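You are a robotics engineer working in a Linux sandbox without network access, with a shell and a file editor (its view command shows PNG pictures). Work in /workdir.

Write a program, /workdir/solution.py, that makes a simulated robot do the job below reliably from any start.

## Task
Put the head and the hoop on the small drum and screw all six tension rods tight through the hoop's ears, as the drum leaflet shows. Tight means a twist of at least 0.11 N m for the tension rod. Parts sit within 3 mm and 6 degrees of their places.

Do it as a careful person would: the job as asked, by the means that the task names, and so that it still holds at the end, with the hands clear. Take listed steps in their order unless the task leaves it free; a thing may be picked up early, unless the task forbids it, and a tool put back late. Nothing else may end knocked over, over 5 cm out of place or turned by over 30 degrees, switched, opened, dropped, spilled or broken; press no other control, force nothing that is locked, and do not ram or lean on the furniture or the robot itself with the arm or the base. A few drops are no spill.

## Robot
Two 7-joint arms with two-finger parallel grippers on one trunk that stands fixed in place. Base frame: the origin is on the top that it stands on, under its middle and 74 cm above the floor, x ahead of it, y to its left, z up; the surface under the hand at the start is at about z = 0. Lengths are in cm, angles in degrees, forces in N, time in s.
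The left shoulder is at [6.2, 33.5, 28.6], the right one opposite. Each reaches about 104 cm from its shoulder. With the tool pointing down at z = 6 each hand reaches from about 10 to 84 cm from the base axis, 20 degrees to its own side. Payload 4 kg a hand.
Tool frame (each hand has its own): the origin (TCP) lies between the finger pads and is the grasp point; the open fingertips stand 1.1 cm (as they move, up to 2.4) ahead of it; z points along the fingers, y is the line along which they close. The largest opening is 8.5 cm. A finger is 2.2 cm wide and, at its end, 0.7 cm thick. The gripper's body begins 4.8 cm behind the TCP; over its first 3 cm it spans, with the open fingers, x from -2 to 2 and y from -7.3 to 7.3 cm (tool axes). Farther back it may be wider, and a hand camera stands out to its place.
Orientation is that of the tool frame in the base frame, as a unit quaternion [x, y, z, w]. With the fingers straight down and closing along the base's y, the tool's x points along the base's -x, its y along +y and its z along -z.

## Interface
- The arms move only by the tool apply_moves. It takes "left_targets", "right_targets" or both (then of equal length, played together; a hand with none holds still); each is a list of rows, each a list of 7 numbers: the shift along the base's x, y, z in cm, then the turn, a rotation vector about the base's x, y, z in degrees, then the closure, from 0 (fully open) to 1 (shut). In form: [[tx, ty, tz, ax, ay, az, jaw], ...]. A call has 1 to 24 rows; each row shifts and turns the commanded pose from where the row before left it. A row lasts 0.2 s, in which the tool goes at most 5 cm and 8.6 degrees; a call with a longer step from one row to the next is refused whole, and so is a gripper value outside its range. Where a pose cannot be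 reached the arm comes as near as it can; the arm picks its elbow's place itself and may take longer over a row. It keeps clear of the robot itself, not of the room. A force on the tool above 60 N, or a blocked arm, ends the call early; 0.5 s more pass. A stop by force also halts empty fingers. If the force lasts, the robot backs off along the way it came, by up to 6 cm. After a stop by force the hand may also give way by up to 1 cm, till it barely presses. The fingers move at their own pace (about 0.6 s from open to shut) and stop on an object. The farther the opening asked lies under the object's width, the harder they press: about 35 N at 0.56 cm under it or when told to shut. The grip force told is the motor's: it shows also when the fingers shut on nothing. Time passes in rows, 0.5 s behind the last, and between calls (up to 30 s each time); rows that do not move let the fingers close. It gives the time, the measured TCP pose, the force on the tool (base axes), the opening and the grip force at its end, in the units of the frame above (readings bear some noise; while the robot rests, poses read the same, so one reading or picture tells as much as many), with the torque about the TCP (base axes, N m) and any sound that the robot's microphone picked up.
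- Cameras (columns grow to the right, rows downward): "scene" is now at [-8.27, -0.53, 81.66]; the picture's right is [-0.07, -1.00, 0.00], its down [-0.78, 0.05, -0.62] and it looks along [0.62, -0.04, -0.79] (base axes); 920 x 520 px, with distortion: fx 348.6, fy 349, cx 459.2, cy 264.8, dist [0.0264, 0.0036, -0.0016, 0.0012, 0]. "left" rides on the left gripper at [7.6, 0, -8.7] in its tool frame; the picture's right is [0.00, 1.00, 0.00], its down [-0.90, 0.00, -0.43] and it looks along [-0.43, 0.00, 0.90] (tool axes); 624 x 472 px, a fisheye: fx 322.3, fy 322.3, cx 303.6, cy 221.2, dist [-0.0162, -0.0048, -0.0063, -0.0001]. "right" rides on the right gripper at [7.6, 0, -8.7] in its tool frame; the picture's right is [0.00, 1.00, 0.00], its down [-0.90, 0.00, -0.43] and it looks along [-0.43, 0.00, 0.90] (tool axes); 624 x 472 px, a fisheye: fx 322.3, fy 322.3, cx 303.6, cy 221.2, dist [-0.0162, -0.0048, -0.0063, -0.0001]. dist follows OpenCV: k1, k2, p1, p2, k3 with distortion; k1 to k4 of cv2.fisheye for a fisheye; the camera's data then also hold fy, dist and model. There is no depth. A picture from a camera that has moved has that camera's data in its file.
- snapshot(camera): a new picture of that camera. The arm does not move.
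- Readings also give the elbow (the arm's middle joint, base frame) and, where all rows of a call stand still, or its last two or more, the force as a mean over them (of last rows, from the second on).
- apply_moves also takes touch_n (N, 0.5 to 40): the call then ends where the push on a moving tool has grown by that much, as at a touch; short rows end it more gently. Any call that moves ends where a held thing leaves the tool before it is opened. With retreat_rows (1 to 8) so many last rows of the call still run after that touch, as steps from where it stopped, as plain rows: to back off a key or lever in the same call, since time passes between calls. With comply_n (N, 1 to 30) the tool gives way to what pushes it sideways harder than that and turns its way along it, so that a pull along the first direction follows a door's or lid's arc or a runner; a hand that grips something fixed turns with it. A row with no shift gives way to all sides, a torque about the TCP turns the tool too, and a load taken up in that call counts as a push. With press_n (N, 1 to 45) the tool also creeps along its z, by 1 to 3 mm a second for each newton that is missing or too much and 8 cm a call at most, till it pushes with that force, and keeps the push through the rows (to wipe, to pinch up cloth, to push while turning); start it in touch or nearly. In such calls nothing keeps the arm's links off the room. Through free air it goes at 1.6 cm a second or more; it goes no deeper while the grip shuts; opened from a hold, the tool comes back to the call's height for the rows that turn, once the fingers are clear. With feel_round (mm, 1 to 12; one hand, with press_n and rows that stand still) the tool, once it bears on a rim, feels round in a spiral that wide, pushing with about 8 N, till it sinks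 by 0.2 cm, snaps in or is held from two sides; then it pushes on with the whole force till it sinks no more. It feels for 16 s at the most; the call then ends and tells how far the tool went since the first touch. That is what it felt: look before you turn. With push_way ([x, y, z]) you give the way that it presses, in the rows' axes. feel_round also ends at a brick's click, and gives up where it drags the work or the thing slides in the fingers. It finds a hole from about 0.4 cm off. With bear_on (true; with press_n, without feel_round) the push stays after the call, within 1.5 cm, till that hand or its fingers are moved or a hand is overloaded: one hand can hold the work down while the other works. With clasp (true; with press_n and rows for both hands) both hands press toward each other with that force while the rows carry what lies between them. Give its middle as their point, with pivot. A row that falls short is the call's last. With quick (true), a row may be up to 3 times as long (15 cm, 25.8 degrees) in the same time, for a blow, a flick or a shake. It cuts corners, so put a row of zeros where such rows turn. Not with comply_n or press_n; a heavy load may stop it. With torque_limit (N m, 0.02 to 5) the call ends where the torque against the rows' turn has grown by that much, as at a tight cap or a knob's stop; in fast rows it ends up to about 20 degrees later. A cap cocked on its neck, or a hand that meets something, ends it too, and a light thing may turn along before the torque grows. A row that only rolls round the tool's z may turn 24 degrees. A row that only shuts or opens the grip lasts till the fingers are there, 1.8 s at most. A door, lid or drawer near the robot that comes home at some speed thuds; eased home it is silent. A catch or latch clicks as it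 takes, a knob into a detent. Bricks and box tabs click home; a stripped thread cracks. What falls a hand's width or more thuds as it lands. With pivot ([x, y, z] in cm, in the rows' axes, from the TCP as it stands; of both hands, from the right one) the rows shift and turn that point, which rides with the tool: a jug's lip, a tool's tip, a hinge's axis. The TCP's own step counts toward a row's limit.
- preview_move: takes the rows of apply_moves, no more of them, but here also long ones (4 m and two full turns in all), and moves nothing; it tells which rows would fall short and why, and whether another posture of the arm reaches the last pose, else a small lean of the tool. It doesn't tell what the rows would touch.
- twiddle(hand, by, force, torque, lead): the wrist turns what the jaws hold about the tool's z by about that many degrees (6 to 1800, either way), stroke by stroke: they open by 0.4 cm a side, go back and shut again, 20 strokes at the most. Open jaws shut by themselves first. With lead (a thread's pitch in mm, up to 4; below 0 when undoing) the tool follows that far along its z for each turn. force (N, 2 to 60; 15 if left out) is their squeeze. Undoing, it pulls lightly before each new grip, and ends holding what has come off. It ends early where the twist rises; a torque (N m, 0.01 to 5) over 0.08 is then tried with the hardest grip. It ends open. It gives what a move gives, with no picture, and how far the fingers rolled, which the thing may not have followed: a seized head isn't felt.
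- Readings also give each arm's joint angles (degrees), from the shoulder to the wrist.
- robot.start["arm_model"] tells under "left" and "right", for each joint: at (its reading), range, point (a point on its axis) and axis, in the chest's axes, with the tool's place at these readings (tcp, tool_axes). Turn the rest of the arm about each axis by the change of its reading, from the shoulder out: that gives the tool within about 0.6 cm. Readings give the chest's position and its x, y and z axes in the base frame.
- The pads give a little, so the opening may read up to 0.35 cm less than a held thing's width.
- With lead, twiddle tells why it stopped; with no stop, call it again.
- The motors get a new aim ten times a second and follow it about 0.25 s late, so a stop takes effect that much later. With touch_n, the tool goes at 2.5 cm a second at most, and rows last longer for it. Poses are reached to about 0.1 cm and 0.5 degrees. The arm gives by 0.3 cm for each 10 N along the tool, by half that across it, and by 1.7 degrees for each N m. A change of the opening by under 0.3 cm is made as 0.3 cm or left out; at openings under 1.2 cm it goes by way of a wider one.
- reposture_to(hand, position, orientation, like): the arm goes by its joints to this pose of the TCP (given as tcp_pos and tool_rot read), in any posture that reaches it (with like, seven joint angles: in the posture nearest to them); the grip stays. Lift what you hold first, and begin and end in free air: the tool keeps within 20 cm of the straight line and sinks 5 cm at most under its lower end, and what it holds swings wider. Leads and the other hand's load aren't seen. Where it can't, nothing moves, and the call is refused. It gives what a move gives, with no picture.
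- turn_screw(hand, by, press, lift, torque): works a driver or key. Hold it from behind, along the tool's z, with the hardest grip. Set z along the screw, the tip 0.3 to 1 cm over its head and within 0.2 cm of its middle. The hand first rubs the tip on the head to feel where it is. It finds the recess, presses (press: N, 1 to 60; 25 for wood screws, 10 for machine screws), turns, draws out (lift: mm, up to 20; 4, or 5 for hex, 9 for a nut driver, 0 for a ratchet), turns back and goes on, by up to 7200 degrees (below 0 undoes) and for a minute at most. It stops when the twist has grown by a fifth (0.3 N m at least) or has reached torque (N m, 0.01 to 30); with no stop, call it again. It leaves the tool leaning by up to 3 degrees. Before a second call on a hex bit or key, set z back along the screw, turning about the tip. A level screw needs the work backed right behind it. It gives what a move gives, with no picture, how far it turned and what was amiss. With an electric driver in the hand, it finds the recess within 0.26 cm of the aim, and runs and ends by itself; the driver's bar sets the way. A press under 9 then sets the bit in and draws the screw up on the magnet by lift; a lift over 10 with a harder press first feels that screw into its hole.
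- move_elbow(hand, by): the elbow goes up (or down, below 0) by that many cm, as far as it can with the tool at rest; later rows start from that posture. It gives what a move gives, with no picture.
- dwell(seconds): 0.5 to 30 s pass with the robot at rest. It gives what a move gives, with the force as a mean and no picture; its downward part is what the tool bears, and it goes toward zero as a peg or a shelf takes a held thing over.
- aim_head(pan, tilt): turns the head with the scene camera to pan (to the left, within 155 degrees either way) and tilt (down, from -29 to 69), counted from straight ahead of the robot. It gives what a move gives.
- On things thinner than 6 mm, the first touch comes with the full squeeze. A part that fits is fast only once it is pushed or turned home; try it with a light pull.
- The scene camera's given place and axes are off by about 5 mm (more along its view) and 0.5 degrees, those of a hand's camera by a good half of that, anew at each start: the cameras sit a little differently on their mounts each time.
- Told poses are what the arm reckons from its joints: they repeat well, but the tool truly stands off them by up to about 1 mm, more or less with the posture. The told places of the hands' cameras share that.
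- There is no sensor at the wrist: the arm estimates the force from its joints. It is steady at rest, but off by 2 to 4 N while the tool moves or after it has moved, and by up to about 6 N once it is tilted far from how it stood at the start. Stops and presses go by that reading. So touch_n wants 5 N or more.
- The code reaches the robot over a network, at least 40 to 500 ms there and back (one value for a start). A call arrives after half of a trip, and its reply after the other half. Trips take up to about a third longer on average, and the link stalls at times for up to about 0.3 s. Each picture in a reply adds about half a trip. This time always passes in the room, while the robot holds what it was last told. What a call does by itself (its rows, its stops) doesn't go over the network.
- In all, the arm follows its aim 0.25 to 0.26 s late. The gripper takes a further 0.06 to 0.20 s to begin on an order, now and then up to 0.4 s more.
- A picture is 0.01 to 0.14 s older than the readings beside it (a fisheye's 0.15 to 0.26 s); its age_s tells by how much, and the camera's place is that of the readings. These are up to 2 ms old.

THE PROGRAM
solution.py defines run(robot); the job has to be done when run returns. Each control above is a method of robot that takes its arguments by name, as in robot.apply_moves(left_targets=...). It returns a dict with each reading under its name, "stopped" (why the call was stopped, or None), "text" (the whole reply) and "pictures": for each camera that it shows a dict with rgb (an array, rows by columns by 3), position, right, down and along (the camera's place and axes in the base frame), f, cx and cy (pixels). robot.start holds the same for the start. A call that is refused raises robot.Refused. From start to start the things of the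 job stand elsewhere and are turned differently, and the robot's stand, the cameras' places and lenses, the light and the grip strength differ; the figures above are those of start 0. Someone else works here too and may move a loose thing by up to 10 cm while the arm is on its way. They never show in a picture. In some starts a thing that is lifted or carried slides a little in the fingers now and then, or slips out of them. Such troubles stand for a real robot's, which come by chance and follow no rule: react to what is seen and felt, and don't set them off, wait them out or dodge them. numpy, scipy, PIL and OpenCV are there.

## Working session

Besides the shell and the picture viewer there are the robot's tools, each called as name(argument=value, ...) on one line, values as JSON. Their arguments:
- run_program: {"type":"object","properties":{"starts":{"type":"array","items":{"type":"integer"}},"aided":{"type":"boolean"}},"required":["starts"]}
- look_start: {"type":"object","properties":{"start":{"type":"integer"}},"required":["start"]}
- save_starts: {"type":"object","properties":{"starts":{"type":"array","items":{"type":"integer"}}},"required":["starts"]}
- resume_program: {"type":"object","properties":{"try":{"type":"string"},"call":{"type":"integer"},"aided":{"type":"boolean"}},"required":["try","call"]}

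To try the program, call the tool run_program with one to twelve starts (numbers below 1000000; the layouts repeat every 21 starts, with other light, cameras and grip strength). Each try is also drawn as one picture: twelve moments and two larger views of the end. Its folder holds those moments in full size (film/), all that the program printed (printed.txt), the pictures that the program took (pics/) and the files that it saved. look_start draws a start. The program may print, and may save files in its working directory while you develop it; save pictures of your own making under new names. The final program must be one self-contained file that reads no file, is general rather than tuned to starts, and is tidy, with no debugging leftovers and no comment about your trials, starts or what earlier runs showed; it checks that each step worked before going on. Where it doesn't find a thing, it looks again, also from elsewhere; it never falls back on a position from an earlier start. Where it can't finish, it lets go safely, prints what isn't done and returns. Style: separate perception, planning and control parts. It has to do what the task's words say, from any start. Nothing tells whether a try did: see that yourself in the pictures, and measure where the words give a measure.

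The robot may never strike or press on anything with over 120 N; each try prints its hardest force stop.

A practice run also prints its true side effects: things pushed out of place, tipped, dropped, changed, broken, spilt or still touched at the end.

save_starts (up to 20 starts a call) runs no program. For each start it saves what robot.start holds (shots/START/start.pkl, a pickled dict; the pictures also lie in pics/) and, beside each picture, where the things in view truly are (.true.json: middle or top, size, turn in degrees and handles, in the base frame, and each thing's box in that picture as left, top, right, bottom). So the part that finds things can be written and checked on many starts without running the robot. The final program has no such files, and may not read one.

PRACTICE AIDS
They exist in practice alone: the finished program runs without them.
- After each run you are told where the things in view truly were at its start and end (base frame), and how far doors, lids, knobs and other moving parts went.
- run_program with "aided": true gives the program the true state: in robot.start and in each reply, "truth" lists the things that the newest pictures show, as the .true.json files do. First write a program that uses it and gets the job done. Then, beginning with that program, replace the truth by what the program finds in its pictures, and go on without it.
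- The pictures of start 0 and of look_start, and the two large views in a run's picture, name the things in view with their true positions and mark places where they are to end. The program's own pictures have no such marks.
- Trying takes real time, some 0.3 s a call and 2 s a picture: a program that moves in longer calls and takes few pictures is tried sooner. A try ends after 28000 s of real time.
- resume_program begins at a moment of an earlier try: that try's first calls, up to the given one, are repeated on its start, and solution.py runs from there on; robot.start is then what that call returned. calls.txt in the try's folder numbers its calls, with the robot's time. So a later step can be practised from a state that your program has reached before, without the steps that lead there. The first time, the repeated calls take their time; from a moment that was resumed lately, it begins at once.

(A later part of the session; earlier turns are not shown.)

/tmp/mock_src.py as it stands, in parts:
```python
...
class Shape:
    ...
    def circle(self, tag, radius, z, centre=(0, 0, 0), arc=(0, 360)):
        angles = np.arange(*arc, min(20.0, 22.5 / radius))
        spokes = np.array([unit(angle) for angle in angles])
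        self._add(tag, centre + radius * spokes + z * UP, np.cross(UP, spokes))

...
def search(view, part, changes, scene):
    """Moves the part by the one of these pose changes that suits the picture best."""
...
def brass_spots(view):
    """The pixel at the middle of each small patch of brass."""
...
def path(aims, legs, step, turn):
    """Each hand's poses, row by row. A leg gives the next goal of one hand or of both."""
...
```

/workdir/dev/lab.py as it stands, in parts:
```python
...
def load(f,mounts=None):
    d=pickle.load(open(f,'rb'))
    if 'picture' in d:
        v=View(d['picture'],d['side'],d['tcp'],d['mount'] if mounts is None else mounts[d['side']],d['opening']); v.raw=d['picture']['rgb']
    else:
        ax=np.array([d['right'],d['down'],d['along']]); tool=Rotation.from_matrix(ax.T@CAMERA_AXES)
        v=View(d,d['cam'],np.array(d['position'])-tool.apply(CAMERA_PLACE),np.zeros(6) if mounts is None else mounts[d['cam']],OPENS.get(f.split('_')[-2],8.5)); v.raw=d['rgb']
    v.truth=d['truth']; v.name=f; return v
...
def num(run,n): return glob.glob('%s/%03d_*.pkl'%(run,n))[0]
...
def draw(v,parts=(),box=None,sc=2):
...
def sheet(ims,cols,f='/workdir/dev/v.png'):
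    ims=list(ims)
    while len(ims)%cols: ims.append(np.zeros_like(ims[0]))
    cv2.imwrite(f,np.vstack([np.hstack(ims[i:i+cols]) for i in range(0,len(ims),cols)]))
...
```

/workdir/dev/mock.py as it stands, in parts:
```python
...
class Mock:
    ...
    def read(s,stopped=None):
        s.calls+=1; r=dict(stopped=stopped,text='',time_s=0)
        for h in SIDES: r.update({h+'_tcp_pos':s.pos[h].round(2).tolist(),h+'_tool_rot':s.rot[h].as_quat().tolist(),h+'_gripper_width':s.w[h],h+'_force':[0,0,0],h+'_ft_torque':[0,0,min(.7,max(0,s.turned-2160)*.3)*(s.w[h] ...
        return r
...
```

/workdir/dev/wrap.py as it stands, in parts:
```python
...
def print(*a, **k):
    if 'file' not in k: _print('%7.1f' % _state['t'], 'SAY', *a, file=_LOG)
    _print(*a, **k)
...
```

View /workdir/runs/021_start25/film.png

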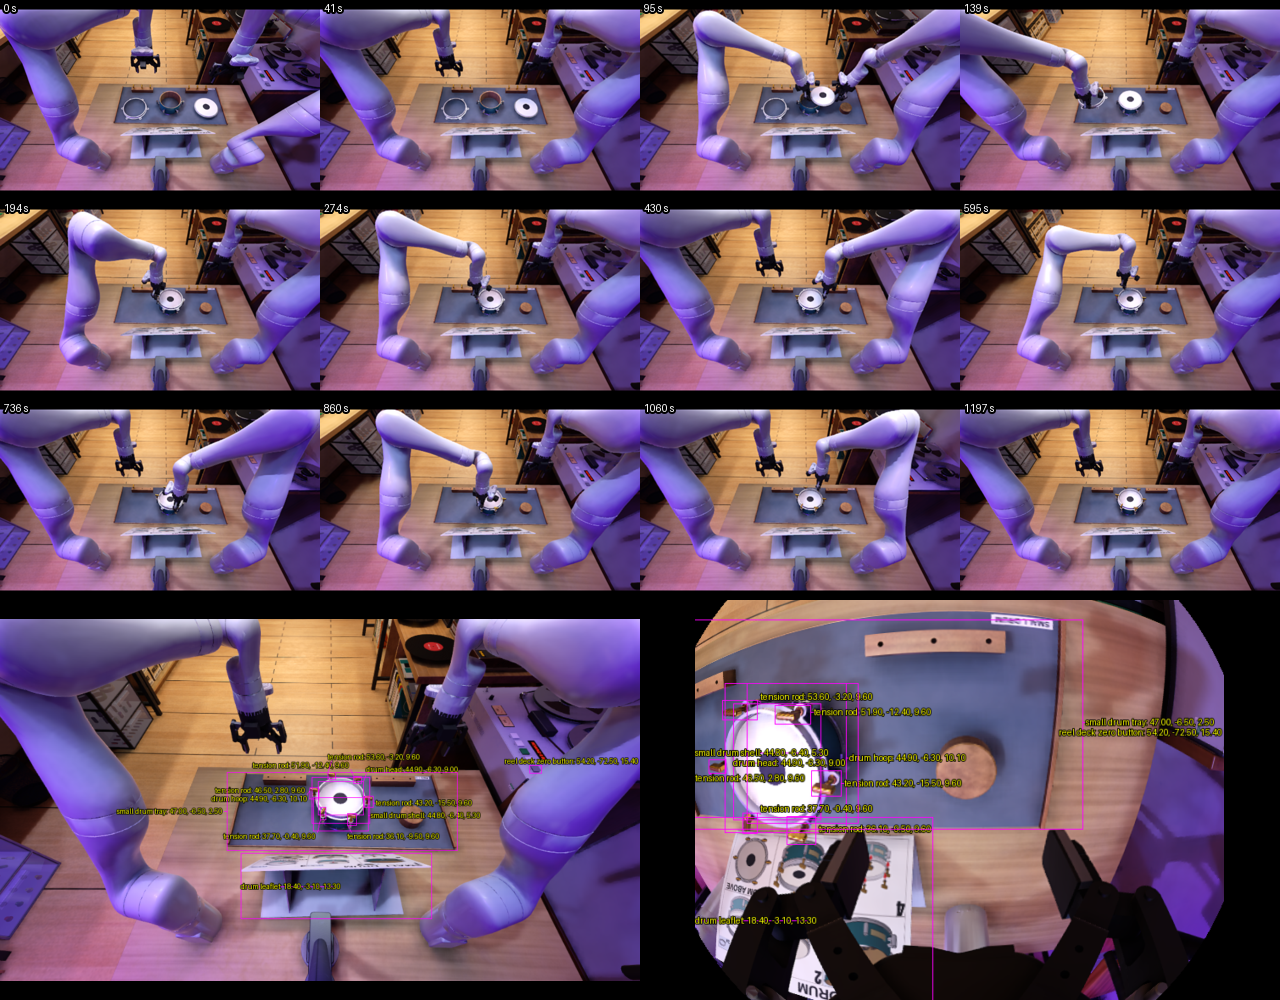

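```bash
cd /workdir; for s in 25 30 21; do echo start $s; grep snapshot runs/021_start$s/calls.txt | awk '{printf "%s@%s ", $1,$2}'; echo; done; awk '$2>980 && $2<1050' runs/021_start25/calls.txt | awk '{printf "%s@%s:%s ", $1,$2,substr($4,1,2)}'; echo; awk '$2>300 && $2<400' runs/021_start30/calls.txt | awk '{printf "%s@%s:%s ", $1,$2,substr($4,1,2)}'
```

```text
start 25
5@19.0 9@25.0 12@31.1 15@36.6 19@45.8 22@51.7 25@57.4 28@63.4 33@76.6 35@77.8 42@89.4 44@90.7 47@96.5 49@97.7 52@102.1 54@103.4 63@119.7 66@123.5 69@128.6 72@132.6 77@139.9 81@145.5 84@148.6 91@156.6 94@160.4 97@164.0 104@175.0 108@179.7 176@319.6 179@323.6 186@334.5 190@340.0 265@492.2 268@495.6 275@506.6 279@511.3 348@653.0 351@656.3 358@667.3 362@671.8 434@820.5 437@823.7 444@834.6 448@839.5 553@1019.0 556@1022.2 563@1033.3 567@1037.9 639@1189.2 642@1192.8 
start 30
5@18.8 9@24.8 12@30.7 15@36.5 19@45.8 22@51.6 25@57.3 28@63.4 33@76.7 35@78.0 42@89.9 44@91.3 47@97.2 49@98.5 52@102.9 54@104.2 63@121.0 66@124.9 69@130.1 72@134.2 77@141.8 81@147.5 84@150.8 91@158.7 94@162.6 97@166.5 104@177.9 108@183.4 236@396.7 239@400.7 246@411.9 250@417.6 322@565.9 325@569.5 332@580.4 336@585.8 409@733.5 412@737.0 419@747.9 423@753.5 502@909.6 505@912.9 512@924.4 516@929.0 595@1083.0 598@1086.3 605@1097.5 609@1102.2 682@1258.7 685@1262.6 
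start 21
5@20.3 9@26.5 12@32.6 15@38.5 19@48.0 22@54.1 25@60.0 28@66.5 33@80.3 35@81.8 42@94.1 44@95.6 47@101.8 49@103.3 52@107.8 54@109.3 63@126.6 66@130.6 69@135.9 72@140.2 77@148.2 81@154.4 84@157.7 91@166.5 94@170.7 97@174.9 104@186.7 108@192.5 177@343.6 180@347.7 187@359.4 191@364.5 266@525.2 269@529.1 276@540.5 280@545.7 354@699.7 357@703.4 364@715.0 368@720.1 442@875.6 445@879.1 452@890.8 456@895.8 522@1043.5 525@1047.1 532@1058.9 536@1063.8 608@1223.4 611@1227.5 
522@983.0:ap 523@984.3:ap 524@985.1:ap 525@988.5:ap 526@989.3:ap 527@990.1:ap 528@990.9:ap 529@991.8:ap 530@994.7:ap 531@995.5:ap 532@996.4:ap 533@997.1:ap 534@997.9:ap 535@1000.5:ap 536@1001.3:ap 537@1002.1:ap 538@1002.9:ap 539@1003.7:ap 540@1006.7:ap 541@1007.5:ap 542@1008.3:ap 543@1009.1:ap 544@1009.9:ap 545@1011.0:ap 546@1011.8:ap 547@1012.6:ap 548@1013.4:ap 549@1014.6:ap 550@1016.0:ap 551@1017.8:ap 552@1018.9:dw 553@1019.0:sn 554@1021.1:ap 555@1022.1:dw 556@1022.2:sn 557@1024.0:ap 558@1025.8:ap 559@1027.0:ap 560@1028.3:ap 561@1032.2:ap 562@1033.3:dw 563@1033.3:sn 564@1035.1:ap 565@1036.7:ap 566@1037.8:dw 567@1037.9:sn 568@1039.9:ap 569@1042.1:ap 570@1042.9:ap 571@1043.9:ap 572@1044.7:ap 573@1048.5:ap 574@1049.7:ap 
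162@301.1:ap 163@301.9:ap 164@305.5:ap 165@306.9:ap 166@311.3:ap 167@313.5:ap 168@314.4:ap 169@315.2:ap 170@316.0:ap 171@316.9:ap 172@317.7:ap 173@318.5:ap 174@319.4:ap 175@320.2:ap 176@321.0:ap 177@321.9:ap 178@322.7:ap 179@323.5:ap 180@325.1:ap 181@326.4:ap 182@327.2:ap 183@330.8:ap 184@332.1:ap 185@333.0:ap 186@333.8:ap 187@334.6:ap 188@335.5:ap 189@338.9:ap 190@339.7:ap 191@340.6:ap 192@341.4:ap 193@342.2:ap 194@345.2:ap 195@346.1:ap 196@346.9:ap 197@347.7:ap 198@348.6:ap 199@351.2:ap 200@352.0:ap 201@352.9:ap 202@353.7:ap 203@354.5:ap 204@357.1:ap 205@357.9:ap 206@358.8:ap 207@359.6:ap 208@360.4:ap 209@363.1:ap 210@363.9:ap 211@364.8:ap 212@365.6:ap 213@366.4:ap 214@369.8:ap 215@370.6:ap 216@371.5:ap 217@372.3:ap 218@373.1:ap 219@375.6:ap 220@376.4:ap 221@377.2:ap 222@378.1:ap 223@378.9:ap 224@379.7:ap 225@381.7:ap 226@382.9:ap 227@383.8:ap 228@387.4:ap 229@388.7:ap 230@389.6:ap 231@390.4:ap 232@391.6:ap 233@393.0:ap 234@395.5:ap 235@396.6:dw 236@396.7:sn 237@399.4:ap 
```

```bash
cd /workdir; sed -n 60,130p runs/021_start44/calls.txt | awk '{printf "%s@%s:%s ", $1,$2,substr($4,1,2)}'; echo; ls runs/021_start44/pics | grep png | head -45 | tr '\n' ' '; cat dev/lab.py | head -60
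```

```text
60@127.5:re 61@129.3:ap 62@130.6:dw 63@130.8:sn 64@134.4:ap 65@135.7:dw 66@136.0:sn 67@140.9:ap 68@142.2:dw 69@142.4:sn 70@145.4:ap 71@146.6:dw 72@146.9:sn 73@149.3:ap 74@152.4:ap 75@153.7:dw 76@154.0:sn 77@158.0:ap 78@159.3:dw 79@159.6:sn 80@162.5:ap 81@163.8:dw 82@164.0:sn 83@166.8:ap 84@168.2:ap 85@169.9:ap 86@170.9:ap 87@175.0:ap 88@176.5:ap 89@179.1:ap 90@182.3:ap 91@183.5:dw 92@183.8:sn 93@187.8:ap 94@189.1:dw 95@189.4:sn 96@192.2:ap 97@193.5:dw 98@193.8:sn 99@196.6:ap 100@198.0:ap 101@199.0:ap 102@201.5:ap 103@202.8:dw 104@203.1:sn 105@204.6:ap 106@207.6:ap 107@208.8:dw 108@209.1:sn 109@211.3:ap 110@212.6:dw 111@212.9:sn 112@214.3:ap 113@215.9:ap 114@217.0:ap 115@218.8:ap 116@220.4:ap 117@221.6:dw 118@221.9:sn 119@224.7:ap 120@225.9:dw 121@226.3:sn 122@229.1:ap 123@230.3:dw 124@230.6:sn 125@232.7:ap 126@234.7:ap 127@236.1:ap 128@237.6:ap 129@241.6:ap 130@242.9:dw 
000_left.png 000_right.png 000_scene.png 007_left.png 012_left.png 016_left.png 020_left.png 025_right.png 029_right.png 033_right.png 037_right.png 044_left.png 046_right.png 055_left.png 057_right.png 061_left.png 063_right.png 067_left.png 069_right.png 081_left.png 084_left.png 088_left.png 091_left.png 096_left.png 100_left.png 103_left.png 115_left.png 119_left.png 122_left.png 129_left.png 134_left.png 137_left.png 145_left.png 148_left.png 151_left.png 159_left.png 164_left.png 239_right.png 242_right.png 250_right.png 254_right.png 333_left.png 337_left.png 344_left.png 348_left.png import pickle,glob,os,sys,json,time,re
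for _f in ('p0_head','p1_see','p2_find','p3_plan'): exec(open('/workdir/src/%s.py'%_f).read())
np.set_printoptions(precision=2,suppress=True,linewidth=200)
OPENS=dict(headup=5,headat=5,headlift=5,headover=5,headon=5,headoff=5,hoopup=3,rodlook=3,rodup=3,hooplift=.36,hoopover=.36,hoopnear=.36,hoopon=.36,rodgrip=.8,rodlift=.8,drumlook=.8,earlook=.8,rodin=.8,stroke=3.8,rodout=3.8)
def load(f,mounts=None):
    d=pickle.load(open(f,'rb'))
    if 'picture' in d:
        v=View(d['picture'],d['side'],d['tcp'],d['mount'] if mounts is None else mounts[d['side']],d['opening']); v.raw=d['picture']['rgb']
    else:
        ax=np.array([d['right'],d['down'],d['along']]); tool=Rotation.from_matrix(ax.T@CAMERA_AXES)
        v=View(d,d['cam'],np.array(d['position'])-tool.apply(CAMERA_PLACE),np.zeros(6) if mounts is None else mounts[d['cam']],OPENS.get(f.split('_')[-2],8.5)); v.raw=d['rgb']
    v.truth=d['truth']; v.name=f; return v
def files(run,pat): return sorted(glob.glob(f'{run}/*_{pat}.pkl'))
def num(run,n): return glob.glob('%s/%03d_*.pkl'%(run,n))[0]
def tparts(v):
    out={'rods':[]}
    for t in v.truth:
        c=np.array(t['centre'],float); n=t['name']
        if 'shell' in n: out['shell']=Part(SHELL,[c[0],c[1],9.5],wrap(t['yaw'],60))
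        elif 'head' in n: out['head']=Part(HEAD,c+[0,0,0.7])
        elif 'hoop' in n: out['hoop']=Part(HOOP,c+[0,0,1.0],wrap(t['yaw'],60))
        elif 'rod' in n: out['rods'].append(Part(ROD,c-[0,0,3.3],t['yaw']))
    return out
def draw(v,parts=(),box=None,sc=2):
    x0,y0,x1,y1=box or (0,0,624,472)
    im=cv2.resize(np.ascontiguousarray(v.raw[y0:y1,x0:x1,::-1]),None,fx=sc,fy=sc,interpolation=cv2.INTER_CUBIC)
    for p in parts:
        P,T,tags=p.edges(v,[q for q in parts if q is not p])
        if not len(P): continue
        px,n=v.trace(p.to_base(P),T@p.axes().T); off,c=v.edge_offsets(px,n,1.0)
        for u,o,k in zip(px,off,c):
            q=((u-[x0,y0]+0.5)*sc-0.5); cv2.circle(im,(int(round(q[0]*4)),int(round(q[1]*4))),4,(0,200,0) if abs(o)<0.9 and k>8 else (0,0,255),-1,cv2.LINE_AA,2)
    cv2.putText(im,v.name.split('start')[-1][:-4],(3,12),0,0.45,(0,255,255),1)
    return im
def sheet(ims,cols,f='/workdir/dev/v.png'):
    ims=list(ims)
    while len(ims)%cols: ims.append(np.zeros_like(ims[0]))
    cv2.imwrite(f,np.vstack([np.hstack(ims[i:i+cols]) for i in range(0,len(ims),cols)]))
RUNS=sorted(glob.glob('/workdir/runs/014_*'))
def allmounts(): return pickle.load(open('/workdir/dev/mounts.pkl','rb'))
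def ms(p): return ' '.join('%s %d/%d'%(k,v[1],v[0]) for k,v in sorted(p.match.items()))
```

```bash
cd /workdir; python3 -c "
import cv2,numpy as np
fs=['084','088','091','096','100','103','115','119','122']
ims=[cv2.resize(cv2.imread('runs/021_start44/pics/%s_left.png'%f),None,fx=.7,fy=.7) for f in fs]
for i,f in zip(ims,fs): cv2.putText(i,f,(3,14),0,.5,(0,255,255),1)
cv2.imwrite('dev/v.png',np.vstack([np.hstack(ims[i:i+3]) for i in (0,3,6)]))"
```

```text
(no output)
```

View /workdir/dev/v.png

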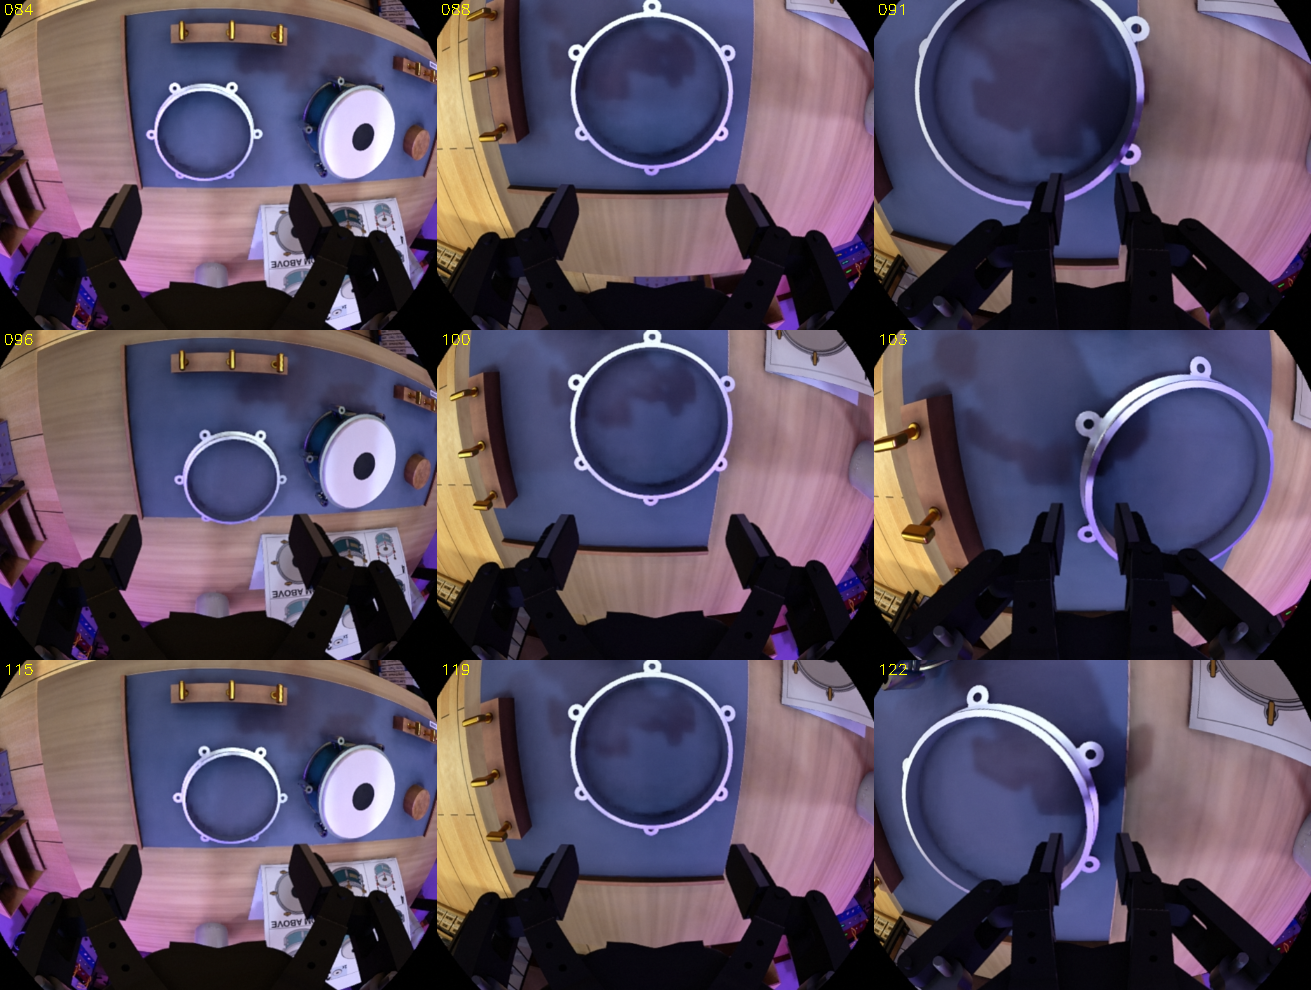

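```bash
cd /workdir; cat > dev/slides.py <<'E'
import re,sys,glob
import numpy as np
for run in sys.argv[1:]:
    try: L=open(run+'/log.txt').read().split('\n')
    except Exception: continue
    out=[];tcp=None
    for l in L:
        m=re.search(r'LOOK \d+ (\S+) \w+ \[(.*)\]',l)
        if m: tcp=np.array(m[2].split(),float); tag=m[1]
        m=re.search(r'FIT find_held_rod \S+ \d+ rod \[([^\]]*)\]',l)
        if m:
            p=np.array(m[1].split(),float); out.append('%.1f'%(tcp[2]-p[2]-7.1)+('*' if np.hypot(*(tcp-p[:3])[:2])>.15 else ''))
        m=re.search(r'FIT find_held_hoop \S+ \d+ hoop \[([^\]]*)\]',l)
        if m:
            p=np.array(m[1].split(),float); out.append('h%.1f/%d'%(tcp[2]-p[2]-0.75,np.hypot(p[4],p[5])))
    print(run[5:],' '.join(out))
E
python3 dev/slides.py runs/01[5-9]_* runs/020_start{2,3,5}
```

```text
015_start0 
015_start11 
015_start4 
015_start9 
016_start0 -0.1 0.0* -0.1 -0.1
016_start11 0.0 0.0 1.4 1.4
016_start4 -0.1 -0.0 -0.0 0.0 0.1 0.1 0.0* -0.1* -0.1 -0.1 -0.1 -0.1
016_start9 0.1 0.2 -0.2 0.0 0.0 0.0 -0.1 -0.0 0.1 0.1 -0.1 -0.1
017_start11 h0.0/0 h0.1/0 h0.2/0 0.3 0.3 -0.1 -0.1 0.2* 0.1* 0.0 0.0 0.2 0.3 0.1 0.3
017_start22 h0.1/1 h-0.2/1 h0.1/1 -0.0 0.0 -0.0 -0.0 -0.0 -0.0 0.0 0.0 -0.1 -0.1 -0.1 -0.1
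017_start23 
017_start24 h0.2/0 h0.1/0 h0.1/0 0.1 0.1 -0.0 -0.0 -0.0 -0.0 0.1 0.1 0.0 0.0 0.1 0.1
017_start26 h0.1/0 h0.4/0 h0.3/0 0.0 0.0 -0.1 -0.1 -0.0 -0.0 1.4* 1.5* 1.4 1.5 -0.1 -0.1
017_start28 h-0.1/0 h-0.2/0 h-0.3/1 0.1 0.4 0.2 0.2 0.1 0.0 -0.2 -0.2 -0.1 -0.0 -0.1 -0.1
017_start4 h0.1/0 h-0.0/0 h0.0/0 -0.1 0.2 -0.1 -0.1 0.1 0.1 0.2 0.2 -0.0 0.0 -0.1 -0.0
017_start9 h-0.1/1 h-0.2/1 h0.1/1 0.0 0.0 -0.1 -0.1 -0.0 -0.0 -0.0 -0.1 -0.0 -0.0 -0.0 0.0
018_start23 
019_start23 h-0.0/0 h-0.1/0 h-0.2/0 -0.1 -0.1 0.4 0.4 -0.1 -0.1 0.1 0.1 0.0 0.0 0.1 0.2
019_start26 h0.1/0 h-0.0/0 h0.2/0 0.2 0.3 0.1 0.1 0.3 0.4 -0.0 -0.0 -0.0 -0.0 -0.1 -0.1
019_start29 h0.1/0 h0.0/0 h0.1/0 -0.0 0.1 -0.0 -0.0 0.2* 0.2* -0.0 -0.0 -0.0 -0.0 0.0 0.0
019_start31 h0.1/0 h-0.0/0 h0.3/1 -0.1 -0.1 0.0 0.0 -0.1 -0.1 0.0 0.0 -0.1 -0.1 -0.1 -0.1
019_start33 h0.2/0 h0.1/0 h0.1/0 0.0 0.0 0.1 0.1 0.1 0.0 0.0 -0.0 0.1 0.1 0.0 0.0
019_start34 h-0.0/0 h0.1/1 h0.1/0 -0.1 -0.1 0.3* 0.3* -0.1 -0.2 0.1* 0.1* -0.1 -0.1 0.1 0.2
019_start35 h-0.0/0 h0.0/0 h0.0/0 -0.1 -0.1 0.1* 0.5* -0.0 -0.1 0.4 0.4 0.8 0.9 0.4 0.4
019_start36 h0.0/0 h0.0/0 h0.1/0 -0.0 -0.0 -0.0 -0.0 -0.1 -0.1 -0.0 -0.0 -0.1 -0.1 0.0 0.0
019_start38 h0.0/0 h-0.0/0 h-0.0/0 0.1 0.2 -0.0 0.1 0.0* 0.1* -0.1 -0.4* 0.0 0.3 -0.1 -0.1 -0.0 -0.0
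019_start4 h0.1/0 h0.0/0 h0.1/0 0.4 0.5 0.5 0.5 -0.1 -0.2 -0.0 -0.0 -0.2 -0.2 -0.1 -0.1
020_start2 h0.1/0 h-0.1/0 h-0.1/0 -0.1 -0.1 -0.0 0.0
020_start3 h-0.9/2 h0.0/0 h2.9/12 h0.7/0 h0.6/0 h0.6/0
020_start5 h0.2/0 h0.1/0 h0.1/0
```

```bash
cd /workdir; python3 - <<'E'
exec(open('dev/lab.py').read())
for run in ('runs/020_start0','runs/020_start1','runs/020_start2','runs/020_start7'):
    last=None; print(run)
    for f in sorted(glob.glob(run+'/*.pkl')):
        d=pickle.load(open(f,'rb'))
        odd=[(np.round(t['centre'],1).tolist(),round(t['yaw']),t.get('tilt')) for t in d['truth'] if 'rod' in t['name'] and (t.get('tilt') or 0)>1.5]
        if odd and odd!=last: print('  ',os.path.basename(f)[:60],odd)
        last=odd or last
E
```

```text
runs/020_start0
   037_FitRod.g.set_in_left.pkl [([60.1, 11.4, 1.6], -126, 94)]
   046_FitRod.g.set_in_left.pkl [([60.1, 11.4, 1.6], -126, 94), ([59.4, 10.5, 1.9], -126, 78)]
   053_FitRod.g.pick_up.find.overviews_left.pkl [([60.2, 11.4, 1.6], -125, 94), ([59.3, 10.6, 1.9], -126, 78)]
   069_FitRod.g.pick_up.find.overviews_right.pkl [([60.2, 11.3, 1.6], -124, 94), ([59.2, 10.6, 1.9], -126, 79)]
   075_FitRod.g.pick_up.find.overviews_left.pkl [([60.2, 11.3, 1.6], -123, 94), ([59.2, 10.6, 1.8], -127, 79)]
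   082_FitRod.g.pick_up.find.overviews_right.pkl [([60.3, 11.2, 1.6], -123, 94), ([59.0, 10.4, 1.8], -125, 81)]
runs/020_start1
   037_FitRod.g.set_in_left.pkl [([58.5, 4.2, 1.6], -39, 94)]
   042_FitRod.g.set_in_left.pkl [([58.5, 4.2, 1.6], -42, 94), ([58.3, 3.2, 2.4], 85, 88)]
   049_FitRod.g.pick_up.find.overviews_right.pkl [([58.5, 4.2, 1.6], -42, 94), ([58.2, 2.9, 2.3], 166, 87)]
   053_FitRod.g.set_in.g.through_ear_right.pkl [([50.2, -20.7, 10.4], 87, 10), ([58.5, 4.2, 1.6], -42, 94), ([58.2, 2.9, 2.3], 166, 87)]
   054_FitRod.g.set_in.g.through_ear_right.pkl [([50.2, -20.7, 10.4], 87, 11), ([58.5, 4.2, 1.6], -42, 94), ([58.2, 2.9, 2.3], 166, 87)]
   055_FitRod.g.set_in.g.through_ear_right.pkl [([50.2, -20.7, 10.4], 87, 10), ([58.5, 4.2, 1.6], -42, 94), ([58.2, 2.9, 2.3], 166, 87)]
   056_FitRod.look_again.find_drum.find.overviews_right.pkl [([50.5, -20.8, 10.0], 76, 36), ([58.5, 4.2, 1.6], -42, 94), ([58.2, 2.9, 2.3], 166, 87)]
   061_FitRod.g.set_in_right.pkl [([50.6, -20.8, 10.0], 76, 36), ([58.5, 4.2, 1.6], -42, 94), ([58.2, 2.9, 2.3], 166, 87)]
   062_FitRod.g.set_in.g.through_ear_right.pkl [([50.9, -20.8, 9.9], 78, 36), ([58.5, 4.2, 1.6], -42, 94), ([58.2, 2.9, 2.3], 166, 87)]
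   063_FitRod.g.set_in.g.through_ear_right.pkl [([51.2, -20.7, 9.9], 77, 36), ([58.5, 4.2, 1.6], -42, 94), ([58.2, 2.9, 2.3], 166, 87)]
   064_FitRod.g.set_in.g.through_ear_right.pkl [([51.2, -20.8, 9.9], 77, 38), ([50.4, -20.7, 12.6], 90, 2), ([58.5, 4.2, 1.6], -42, 94), ([58.2, 2.9, 2.3], 166, 87)]
   065_FitRod.look_again.find_drum.find.overviews_right.pkl [([51.2, -20.8, 9.9], 79, 36), ([58.5, 4.2, 1.6], -42, 94), ([58.2, 2.9, 2.3], 166, 87)]
   068_FitRod.g.set_in_right.pkl [([51.1, -20.8, 9.8], 78, 37), ([58.5, 4.2, 1.6], -42, 94), ([58.2, 2.9, 2.3], 166, 87)]
   069_FitRod.look_again.find_drum.find.overviews_right.pkl [([51.3, -20.9, 9.9], 81, 37), ([53.1, -34.1, 2.0], 100, 77), ([58.5, 4.2, 1.6], -42, 94), ([58.2, 2.9, 2.3], 166, 87)]
runs/020_start2
runs/020_start7
   029_FitRod.look_again.find_drum.find.overviews_left.pkl [([43.8, 3.1, 9.9], 73, 38)]
   035_FitRod.set_in.g.through_ear_left.pkl [([43.4, 3.1, 9.9], 75, 37)]
   036_FitRod.set_in.g.through_ear_left.pkl [([43.2, 3.0, 9.9], 77, 38)]
   037_FitRod.set_in.g.through_ear_left.pkl [([42.9, 2.9, 9.9], 79, 38)]
   041_FitRod.set_in_left.pkl [([42.9, 2.9, 9.8], 79, 38)]
   042_FitRod.set_in.g.through_ear_left.pkl [([42.7, 2.8, 9.9], 80, 38)]
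   043_FitRod.set_in.g.through_ear_left.pkl [([42.4, 2.8, 9.9], 81, 38)]
   048_FitRod.set_in.g.through_ear_left.pkl [([42.0, 2.7, 9.9], 84, 38)]
   049_FitRod.set_in.g.through_ear_left.pkl [([41.7, 2.5, 9.9], 85, 38)]
   050_FitRod.set_in.g.through_ear_left.pkl [([41.4, 2.4, 9.9], 87, 38)]
   051_FitRod.look_again.find_drum.find.overviews_left.pkl [([41.4, 2.3, 9.9], 87, 38)]
   054_FitRod.set_in_left.pkl [([41.3, 2.3, 9.9], 88, 38)]
   055_FitRod.set_in.g.through_ear_left.pkl [([41.0, 2.3, 9.8], 92, 37)]
   056_FitRod.pick_up.find.overviews_right.pkl [([41.0, 2.3, 9.9], 92, 37)]
   060_FitRod.look_again.find_drum.find.overviews_right.pkl [([41.2, 2.4, 9.9], 87, 39)]
   062_FitRod.look_again.find_drum.find.overviews_right.pkl [([41.5, 2.7, 9.9], 86, 39)]
   064_FitRod.look_again.find_drum.find.overviews_right.pkl [([41.3, 2.7, 9.9], 87, 39)]
   066_FitRod.look_again.find_drum.find.overviews_right.pkl [([41.5, 3.0, 9.9], 86, 39)]
   068_FitRod.pick_up.find.overviews_left.pkl [([41.4, 3.1, 9.9], 87, 39)]
   072_FitRod.look_again.find_drum.find.overviews_left.pkl [([42.0, 3.1, 9.9], 85, 39)]
   074_FitRod.look_again.find_drum.find.overviews_left.pkl [([42.0, 3.3, 9.9], 83, 39)]
   076_FitRod.look_again.find_drum.find.overviews_left.pkl [([41.9, 3.0, 9.9], 83, 39)]
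   078_FitRod.look_again.find_drum.find.overviews_left.pkl [([41.9, 3.0, 9.9], 82, 39)]
   080_FitRod.pick_up.find.overviews_right.pkl [([41.9, 3.0, 9.9], 81, 39)]
   084_FitRod.look_again.find_drum.find.overviews_right.pkl [([42.3, 3.2, 9.9], 80, 39)]
   086_FitRod.look_again.find_drum.find.overviews_right.pkl [([42.6, 3.3, 9.9], 79, 39)]
   088_FitRod.look_again.find_drum.find.overviews_right.pkl [([42.7, 3.4, 9.9], 79, 39)]
   090_FitRod.look_again.find_drum.find.overviews_right.pkl [([42.9, 3.5, 9.9], 78, 39)]
   092_FitRod.pick_up.find.overviews_left.pkl [([43.2, 3.6, 9.9], 78, 39)]
   096_FitRod.look_again.find_drum.find.overviews_left.pkl [([47.1, 4.2, 9.9], 66, 39), ([55.5, -1.0, 9.6], -157, 7), ([39.5, -0.5, 9.7], 143, 13)]
   102_FitRod.set_in_right.pkl [([46.6, -14.7, 9.6], 41, 7), ([38.9, -9.4, 9.7], -20, 10), ([47.4, 4.1, 9.9], 64, 39), ([55.8, -1.7, 9.8], -159, 26), ([39.8, -0.2, 9.6], 98, 9)]
   103_FitRod.look_again.find_drum.find.overviews_right.pkl [([46.5, -14.7, 9.6], 41, 8), ([38.9, -9.4, 9.7], -20, 11), ([47.5, 4.1, 9.9], 64, 39), ([55.8, -1.7, 9.8], -159, 27), ([39.6, -0.1, 9.6], 99, 5)]
   106_FitRod.set_in_right.pkl [([46.2, -14.7, 9.7], 40, 16), ([38.8, -9.1, 9.7], -20, 18), ([47.7, 4.1, 9.9], 62, 39), ([56.0, -2.1, 9.8], -160, 35), ([39.9, 0.1, 9.6], 99, 9)]
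   107_FitRod.set_in.g.through_ear_right.pkl [([45.8, -14.6, 9.8], 40, 25), ([38.6, -8.6, 9.8], -19, 30), ([47.9, 4.1, 9.9], 61, 39), ([56.1, -2.3, 9.8], -162, 35), ([40.0, 0.4, 9.7], 97, 11)]
   111_FitRod.set_in_right.pkl [([45.6, -14.6, 9.8], 40, 27), ([38.5, -8.5, 9.8], -19, 30), ([48.1, 4.1, 9.9], 60, 39), ([56.1, -2.5, 9.8], -163, 37), ([40.2, 0.5, 9.7], 99, 16)]
   112_FitRod.set_in.g.through_ear_right.pkl [([45.3, -14.5, 9.8], 42, 36), ([38.4, -8.2, 9.8], -18, 36), ([48.2, 4.2, 9.9], 59, 39), ([56.2, -2.5, 9.8], -166, 37), ([40.2, 0.6, 9.7], 99, 16)]
   113_FitRod.look_again.find_drum.find.overviews_right.pkl [([45.3, -14.5, 9.8], 42, 36), ([38.4, -8.2, 9.8], -18, 36), ([48.2, 4.2, 9.9], 59, 39), ([56.2, -2.5, 9.8], -167, 37), ([40.2, 0.6, 9.7], 99, 16)]
   116_FitRod.set_in_right.pkl [([45.3, -14.5, 9.8], 42, 36), ([38.4, -8.2, 9.8], -18, 36), ([48.2, 4.2, 9.9], 59, 39), ([56.2, -2.5, 9.8], -167, 37), ([40.2, 0.6, 9.7], 100, 17)]
   117_FitRod.set_in.g.through_ear_right.pkl [([45.3, -14.5, 9.8], 42, 36), ([38.4, -8.2, 9.8], -18, 36), ([48.2, 4.2, 9.9], 59, 39), ([56.2, -2.5, 9.8], -167, 37), ([40.2, 0.6, 9.7], 100, 18)]
   118_FitRod.pick_up.find.overviews_right.pkl [([45.3, -14.5, 9.8], 42, 36), ([38.4, -8.2, 9.8], -18, 36), ([48.1, 4.2, 9.9], 59, 39), ([56.2, -2.5, 9.9], -168, 36), ([40.2, 0.6, 9.7], 100, 17)]
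   122_Inspect.find_drum.find.overviews_left.pkl [([45.4, -14.4, 9.8], 42, 36), ([38.5, -8.2, 9.8], -18, 36), ([48.2, 4.2, 9.9], 60, 39), ([56.2, -2.4, 9.8], -169, 36), ([40.2, 0.5, 9.7], 101, 13)]
```

View /workdir/dev/leaf.png

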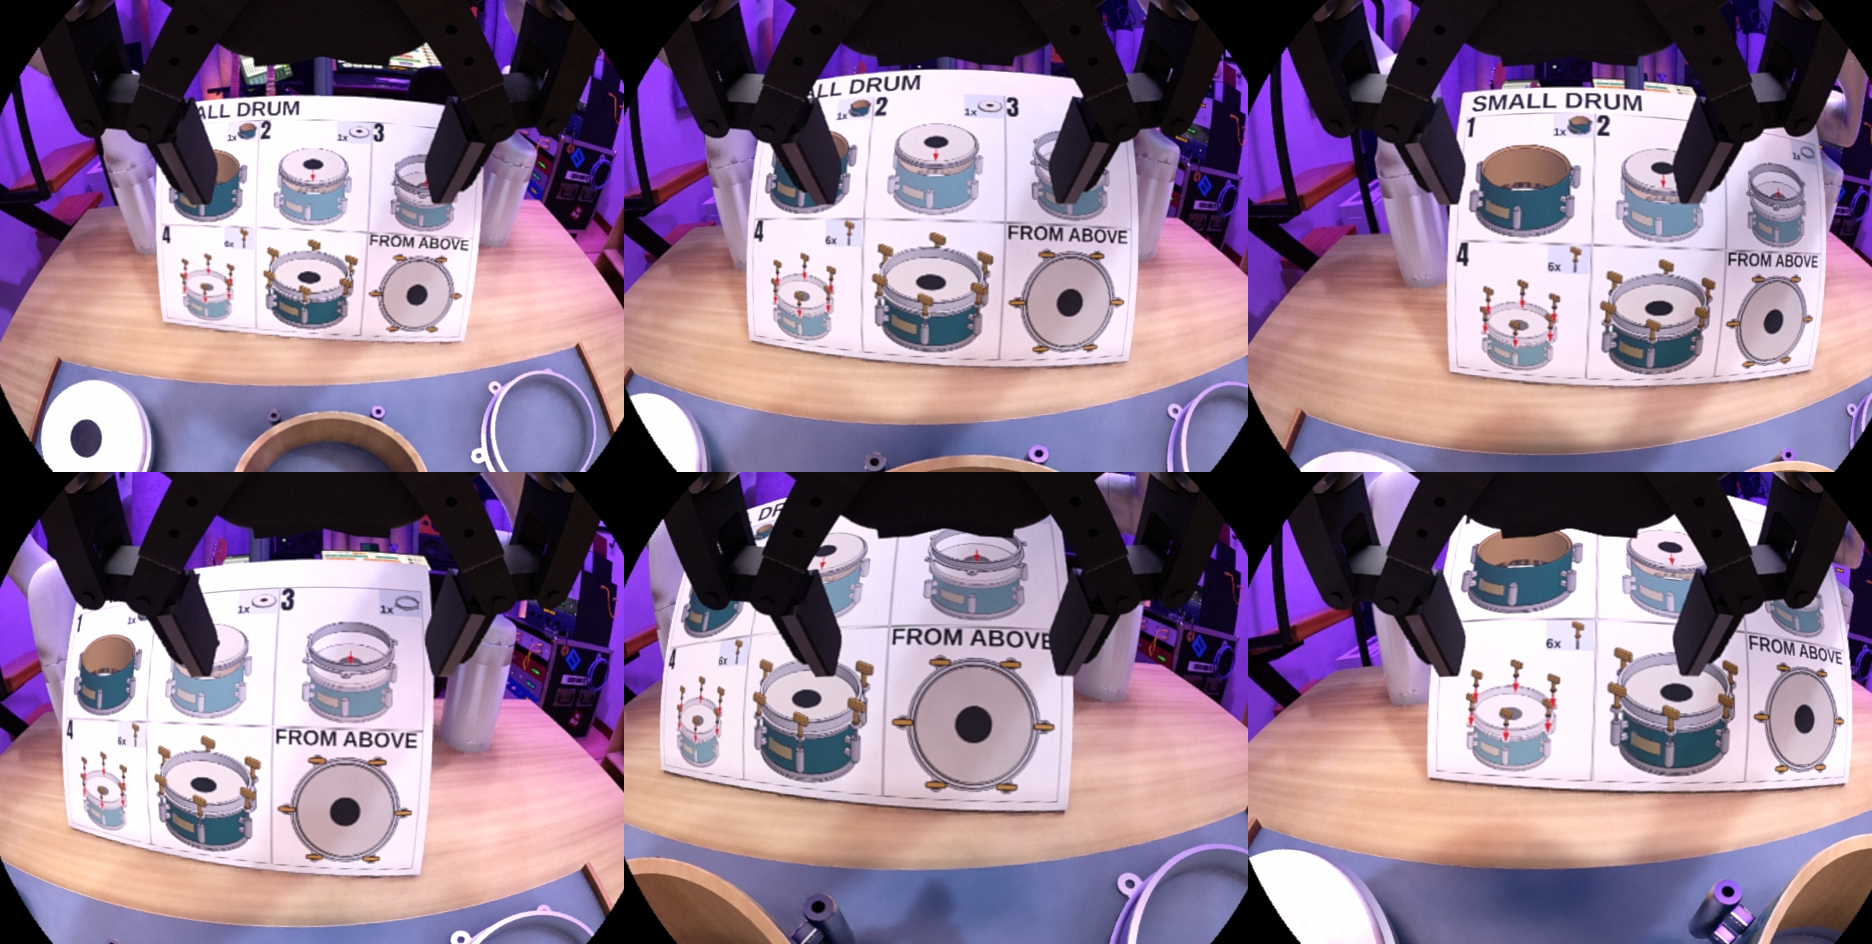

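```bash
cd /workdir; python3 - <<'E'
exec(open('dev/lab.py').read())
L=[('0',37),('0',47),('0',75),('1',43),('1',57),('1',69),('1',71),('7',30),('7',125)]
ims=[]
for s,n in L:
    v=load(num('runs/020_start'+s,n)); im=draw(v,sc=1)
    for p in brass_spots(v): cv2.circle(im,tuple(int(x) for x in p),10,(0,255,0),1)
    ims.append(im)
sheet(ims,3)
d=pickle.load(open(num('runs/020_start1',69),'rb')); print([t for t in d['truth'] if 'rod' in t['name']][:2])
E
grep -n "SAY\|FIT upright\|FIT find_racked" runs/020_start1/log.txt | awk -F: '$1>430 && $1<560' | cut -c1-230; grep -n "pinch.*right" runs/020_start1/log.txt | awk -F: '$1>480 && $1<560' | cut -c1-200
```

```text
[{'name': 'tension rod', 'centre': [51.3, -20.9, 9.9], 'size': [2.8, 1.2, 6.5], 'yaw': 81.0, 'tilt': 37, 'foot_top_z': [6.8, 12.9]}, {'name': 'tension rod', 'centre': [53.1, -34.1, 2.0], 'size': [2.8, 1.2, 6.5], 'yaw': 100.0, 'tilt': 77, 'foot_top_z': [-0.1, 4.0]}]
431:SAY DROP over ear [ 49.86 -20.64  17.2 ]
457:  404.7 SAY Trouble while screwing in rod 2: the rod has slipped
477:    FIT find_racked_rods 0.3s 58 rod [ 63.88 -32.84   1.4    1.02   0.     0.  ] collar 5/6 end 26/32 facet 26/26 wing 31/34 ERR [ 0.08  0.16 -0.05] yaw 1.0 tilt 0
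478:    FIT find_racked_rods 0.3s 58 rod [ 63.91 -39.32   1.4   -1.38   0.     0.  ] collar 7/7 end 29/32 facet 26/26 wing 31/34 ERR [ 0.11  0.18 -0.05] yaw -1.4 tilt 0
482:    FIT upright_rod 0.3s 59 rod [ 63.84 -32.86   1.4   -0.11   0.     0.  ] collar 10/12 end 29/32 facet 26/26 wing 65/68 ERR [ 0.04  0.14 -0.05] yaw -0.1 tilt 0
504:SAY DROP over ear [ 49.85 -20.62  17.27]
533:  460.7 SAY Trouble while screwing in rod 2: the rod does not go through the ear
483:  427.9 FitRod.g.pick_up.pinch right 3  P [63.92, -32.93, 11.47] A 179.9 0.0 0.0 F [-1.7, -0.9, -1.3] T [0.09, -0.48, 0.17] w 3.08 J7 0.1 E [36.0, -34.0, 58.0]
485:  429.9 FitRod.g.pick_up.pinch right 6 {'touch_n': 10} P [63.81, -32.85, 8.47] A 179.9 0.1 -0.0 F [-0.5, -0.4, -1.4] T [0.18, -0.03, 0.17] w 3.04 J7 0.0 E [37.0, -34.0, 57.0]
487:  431.4 FitRod.g.pick_up.pinch.shut right 1  P [63.88, -32.85, 8.48] A 179.9 0.1 -0.0 F [-1.1, -0.8, -2.4] T [0.21, -0.2, 0.17] w 0.81 J7 0.0 E [38.0, -33.0, 56.0]
```

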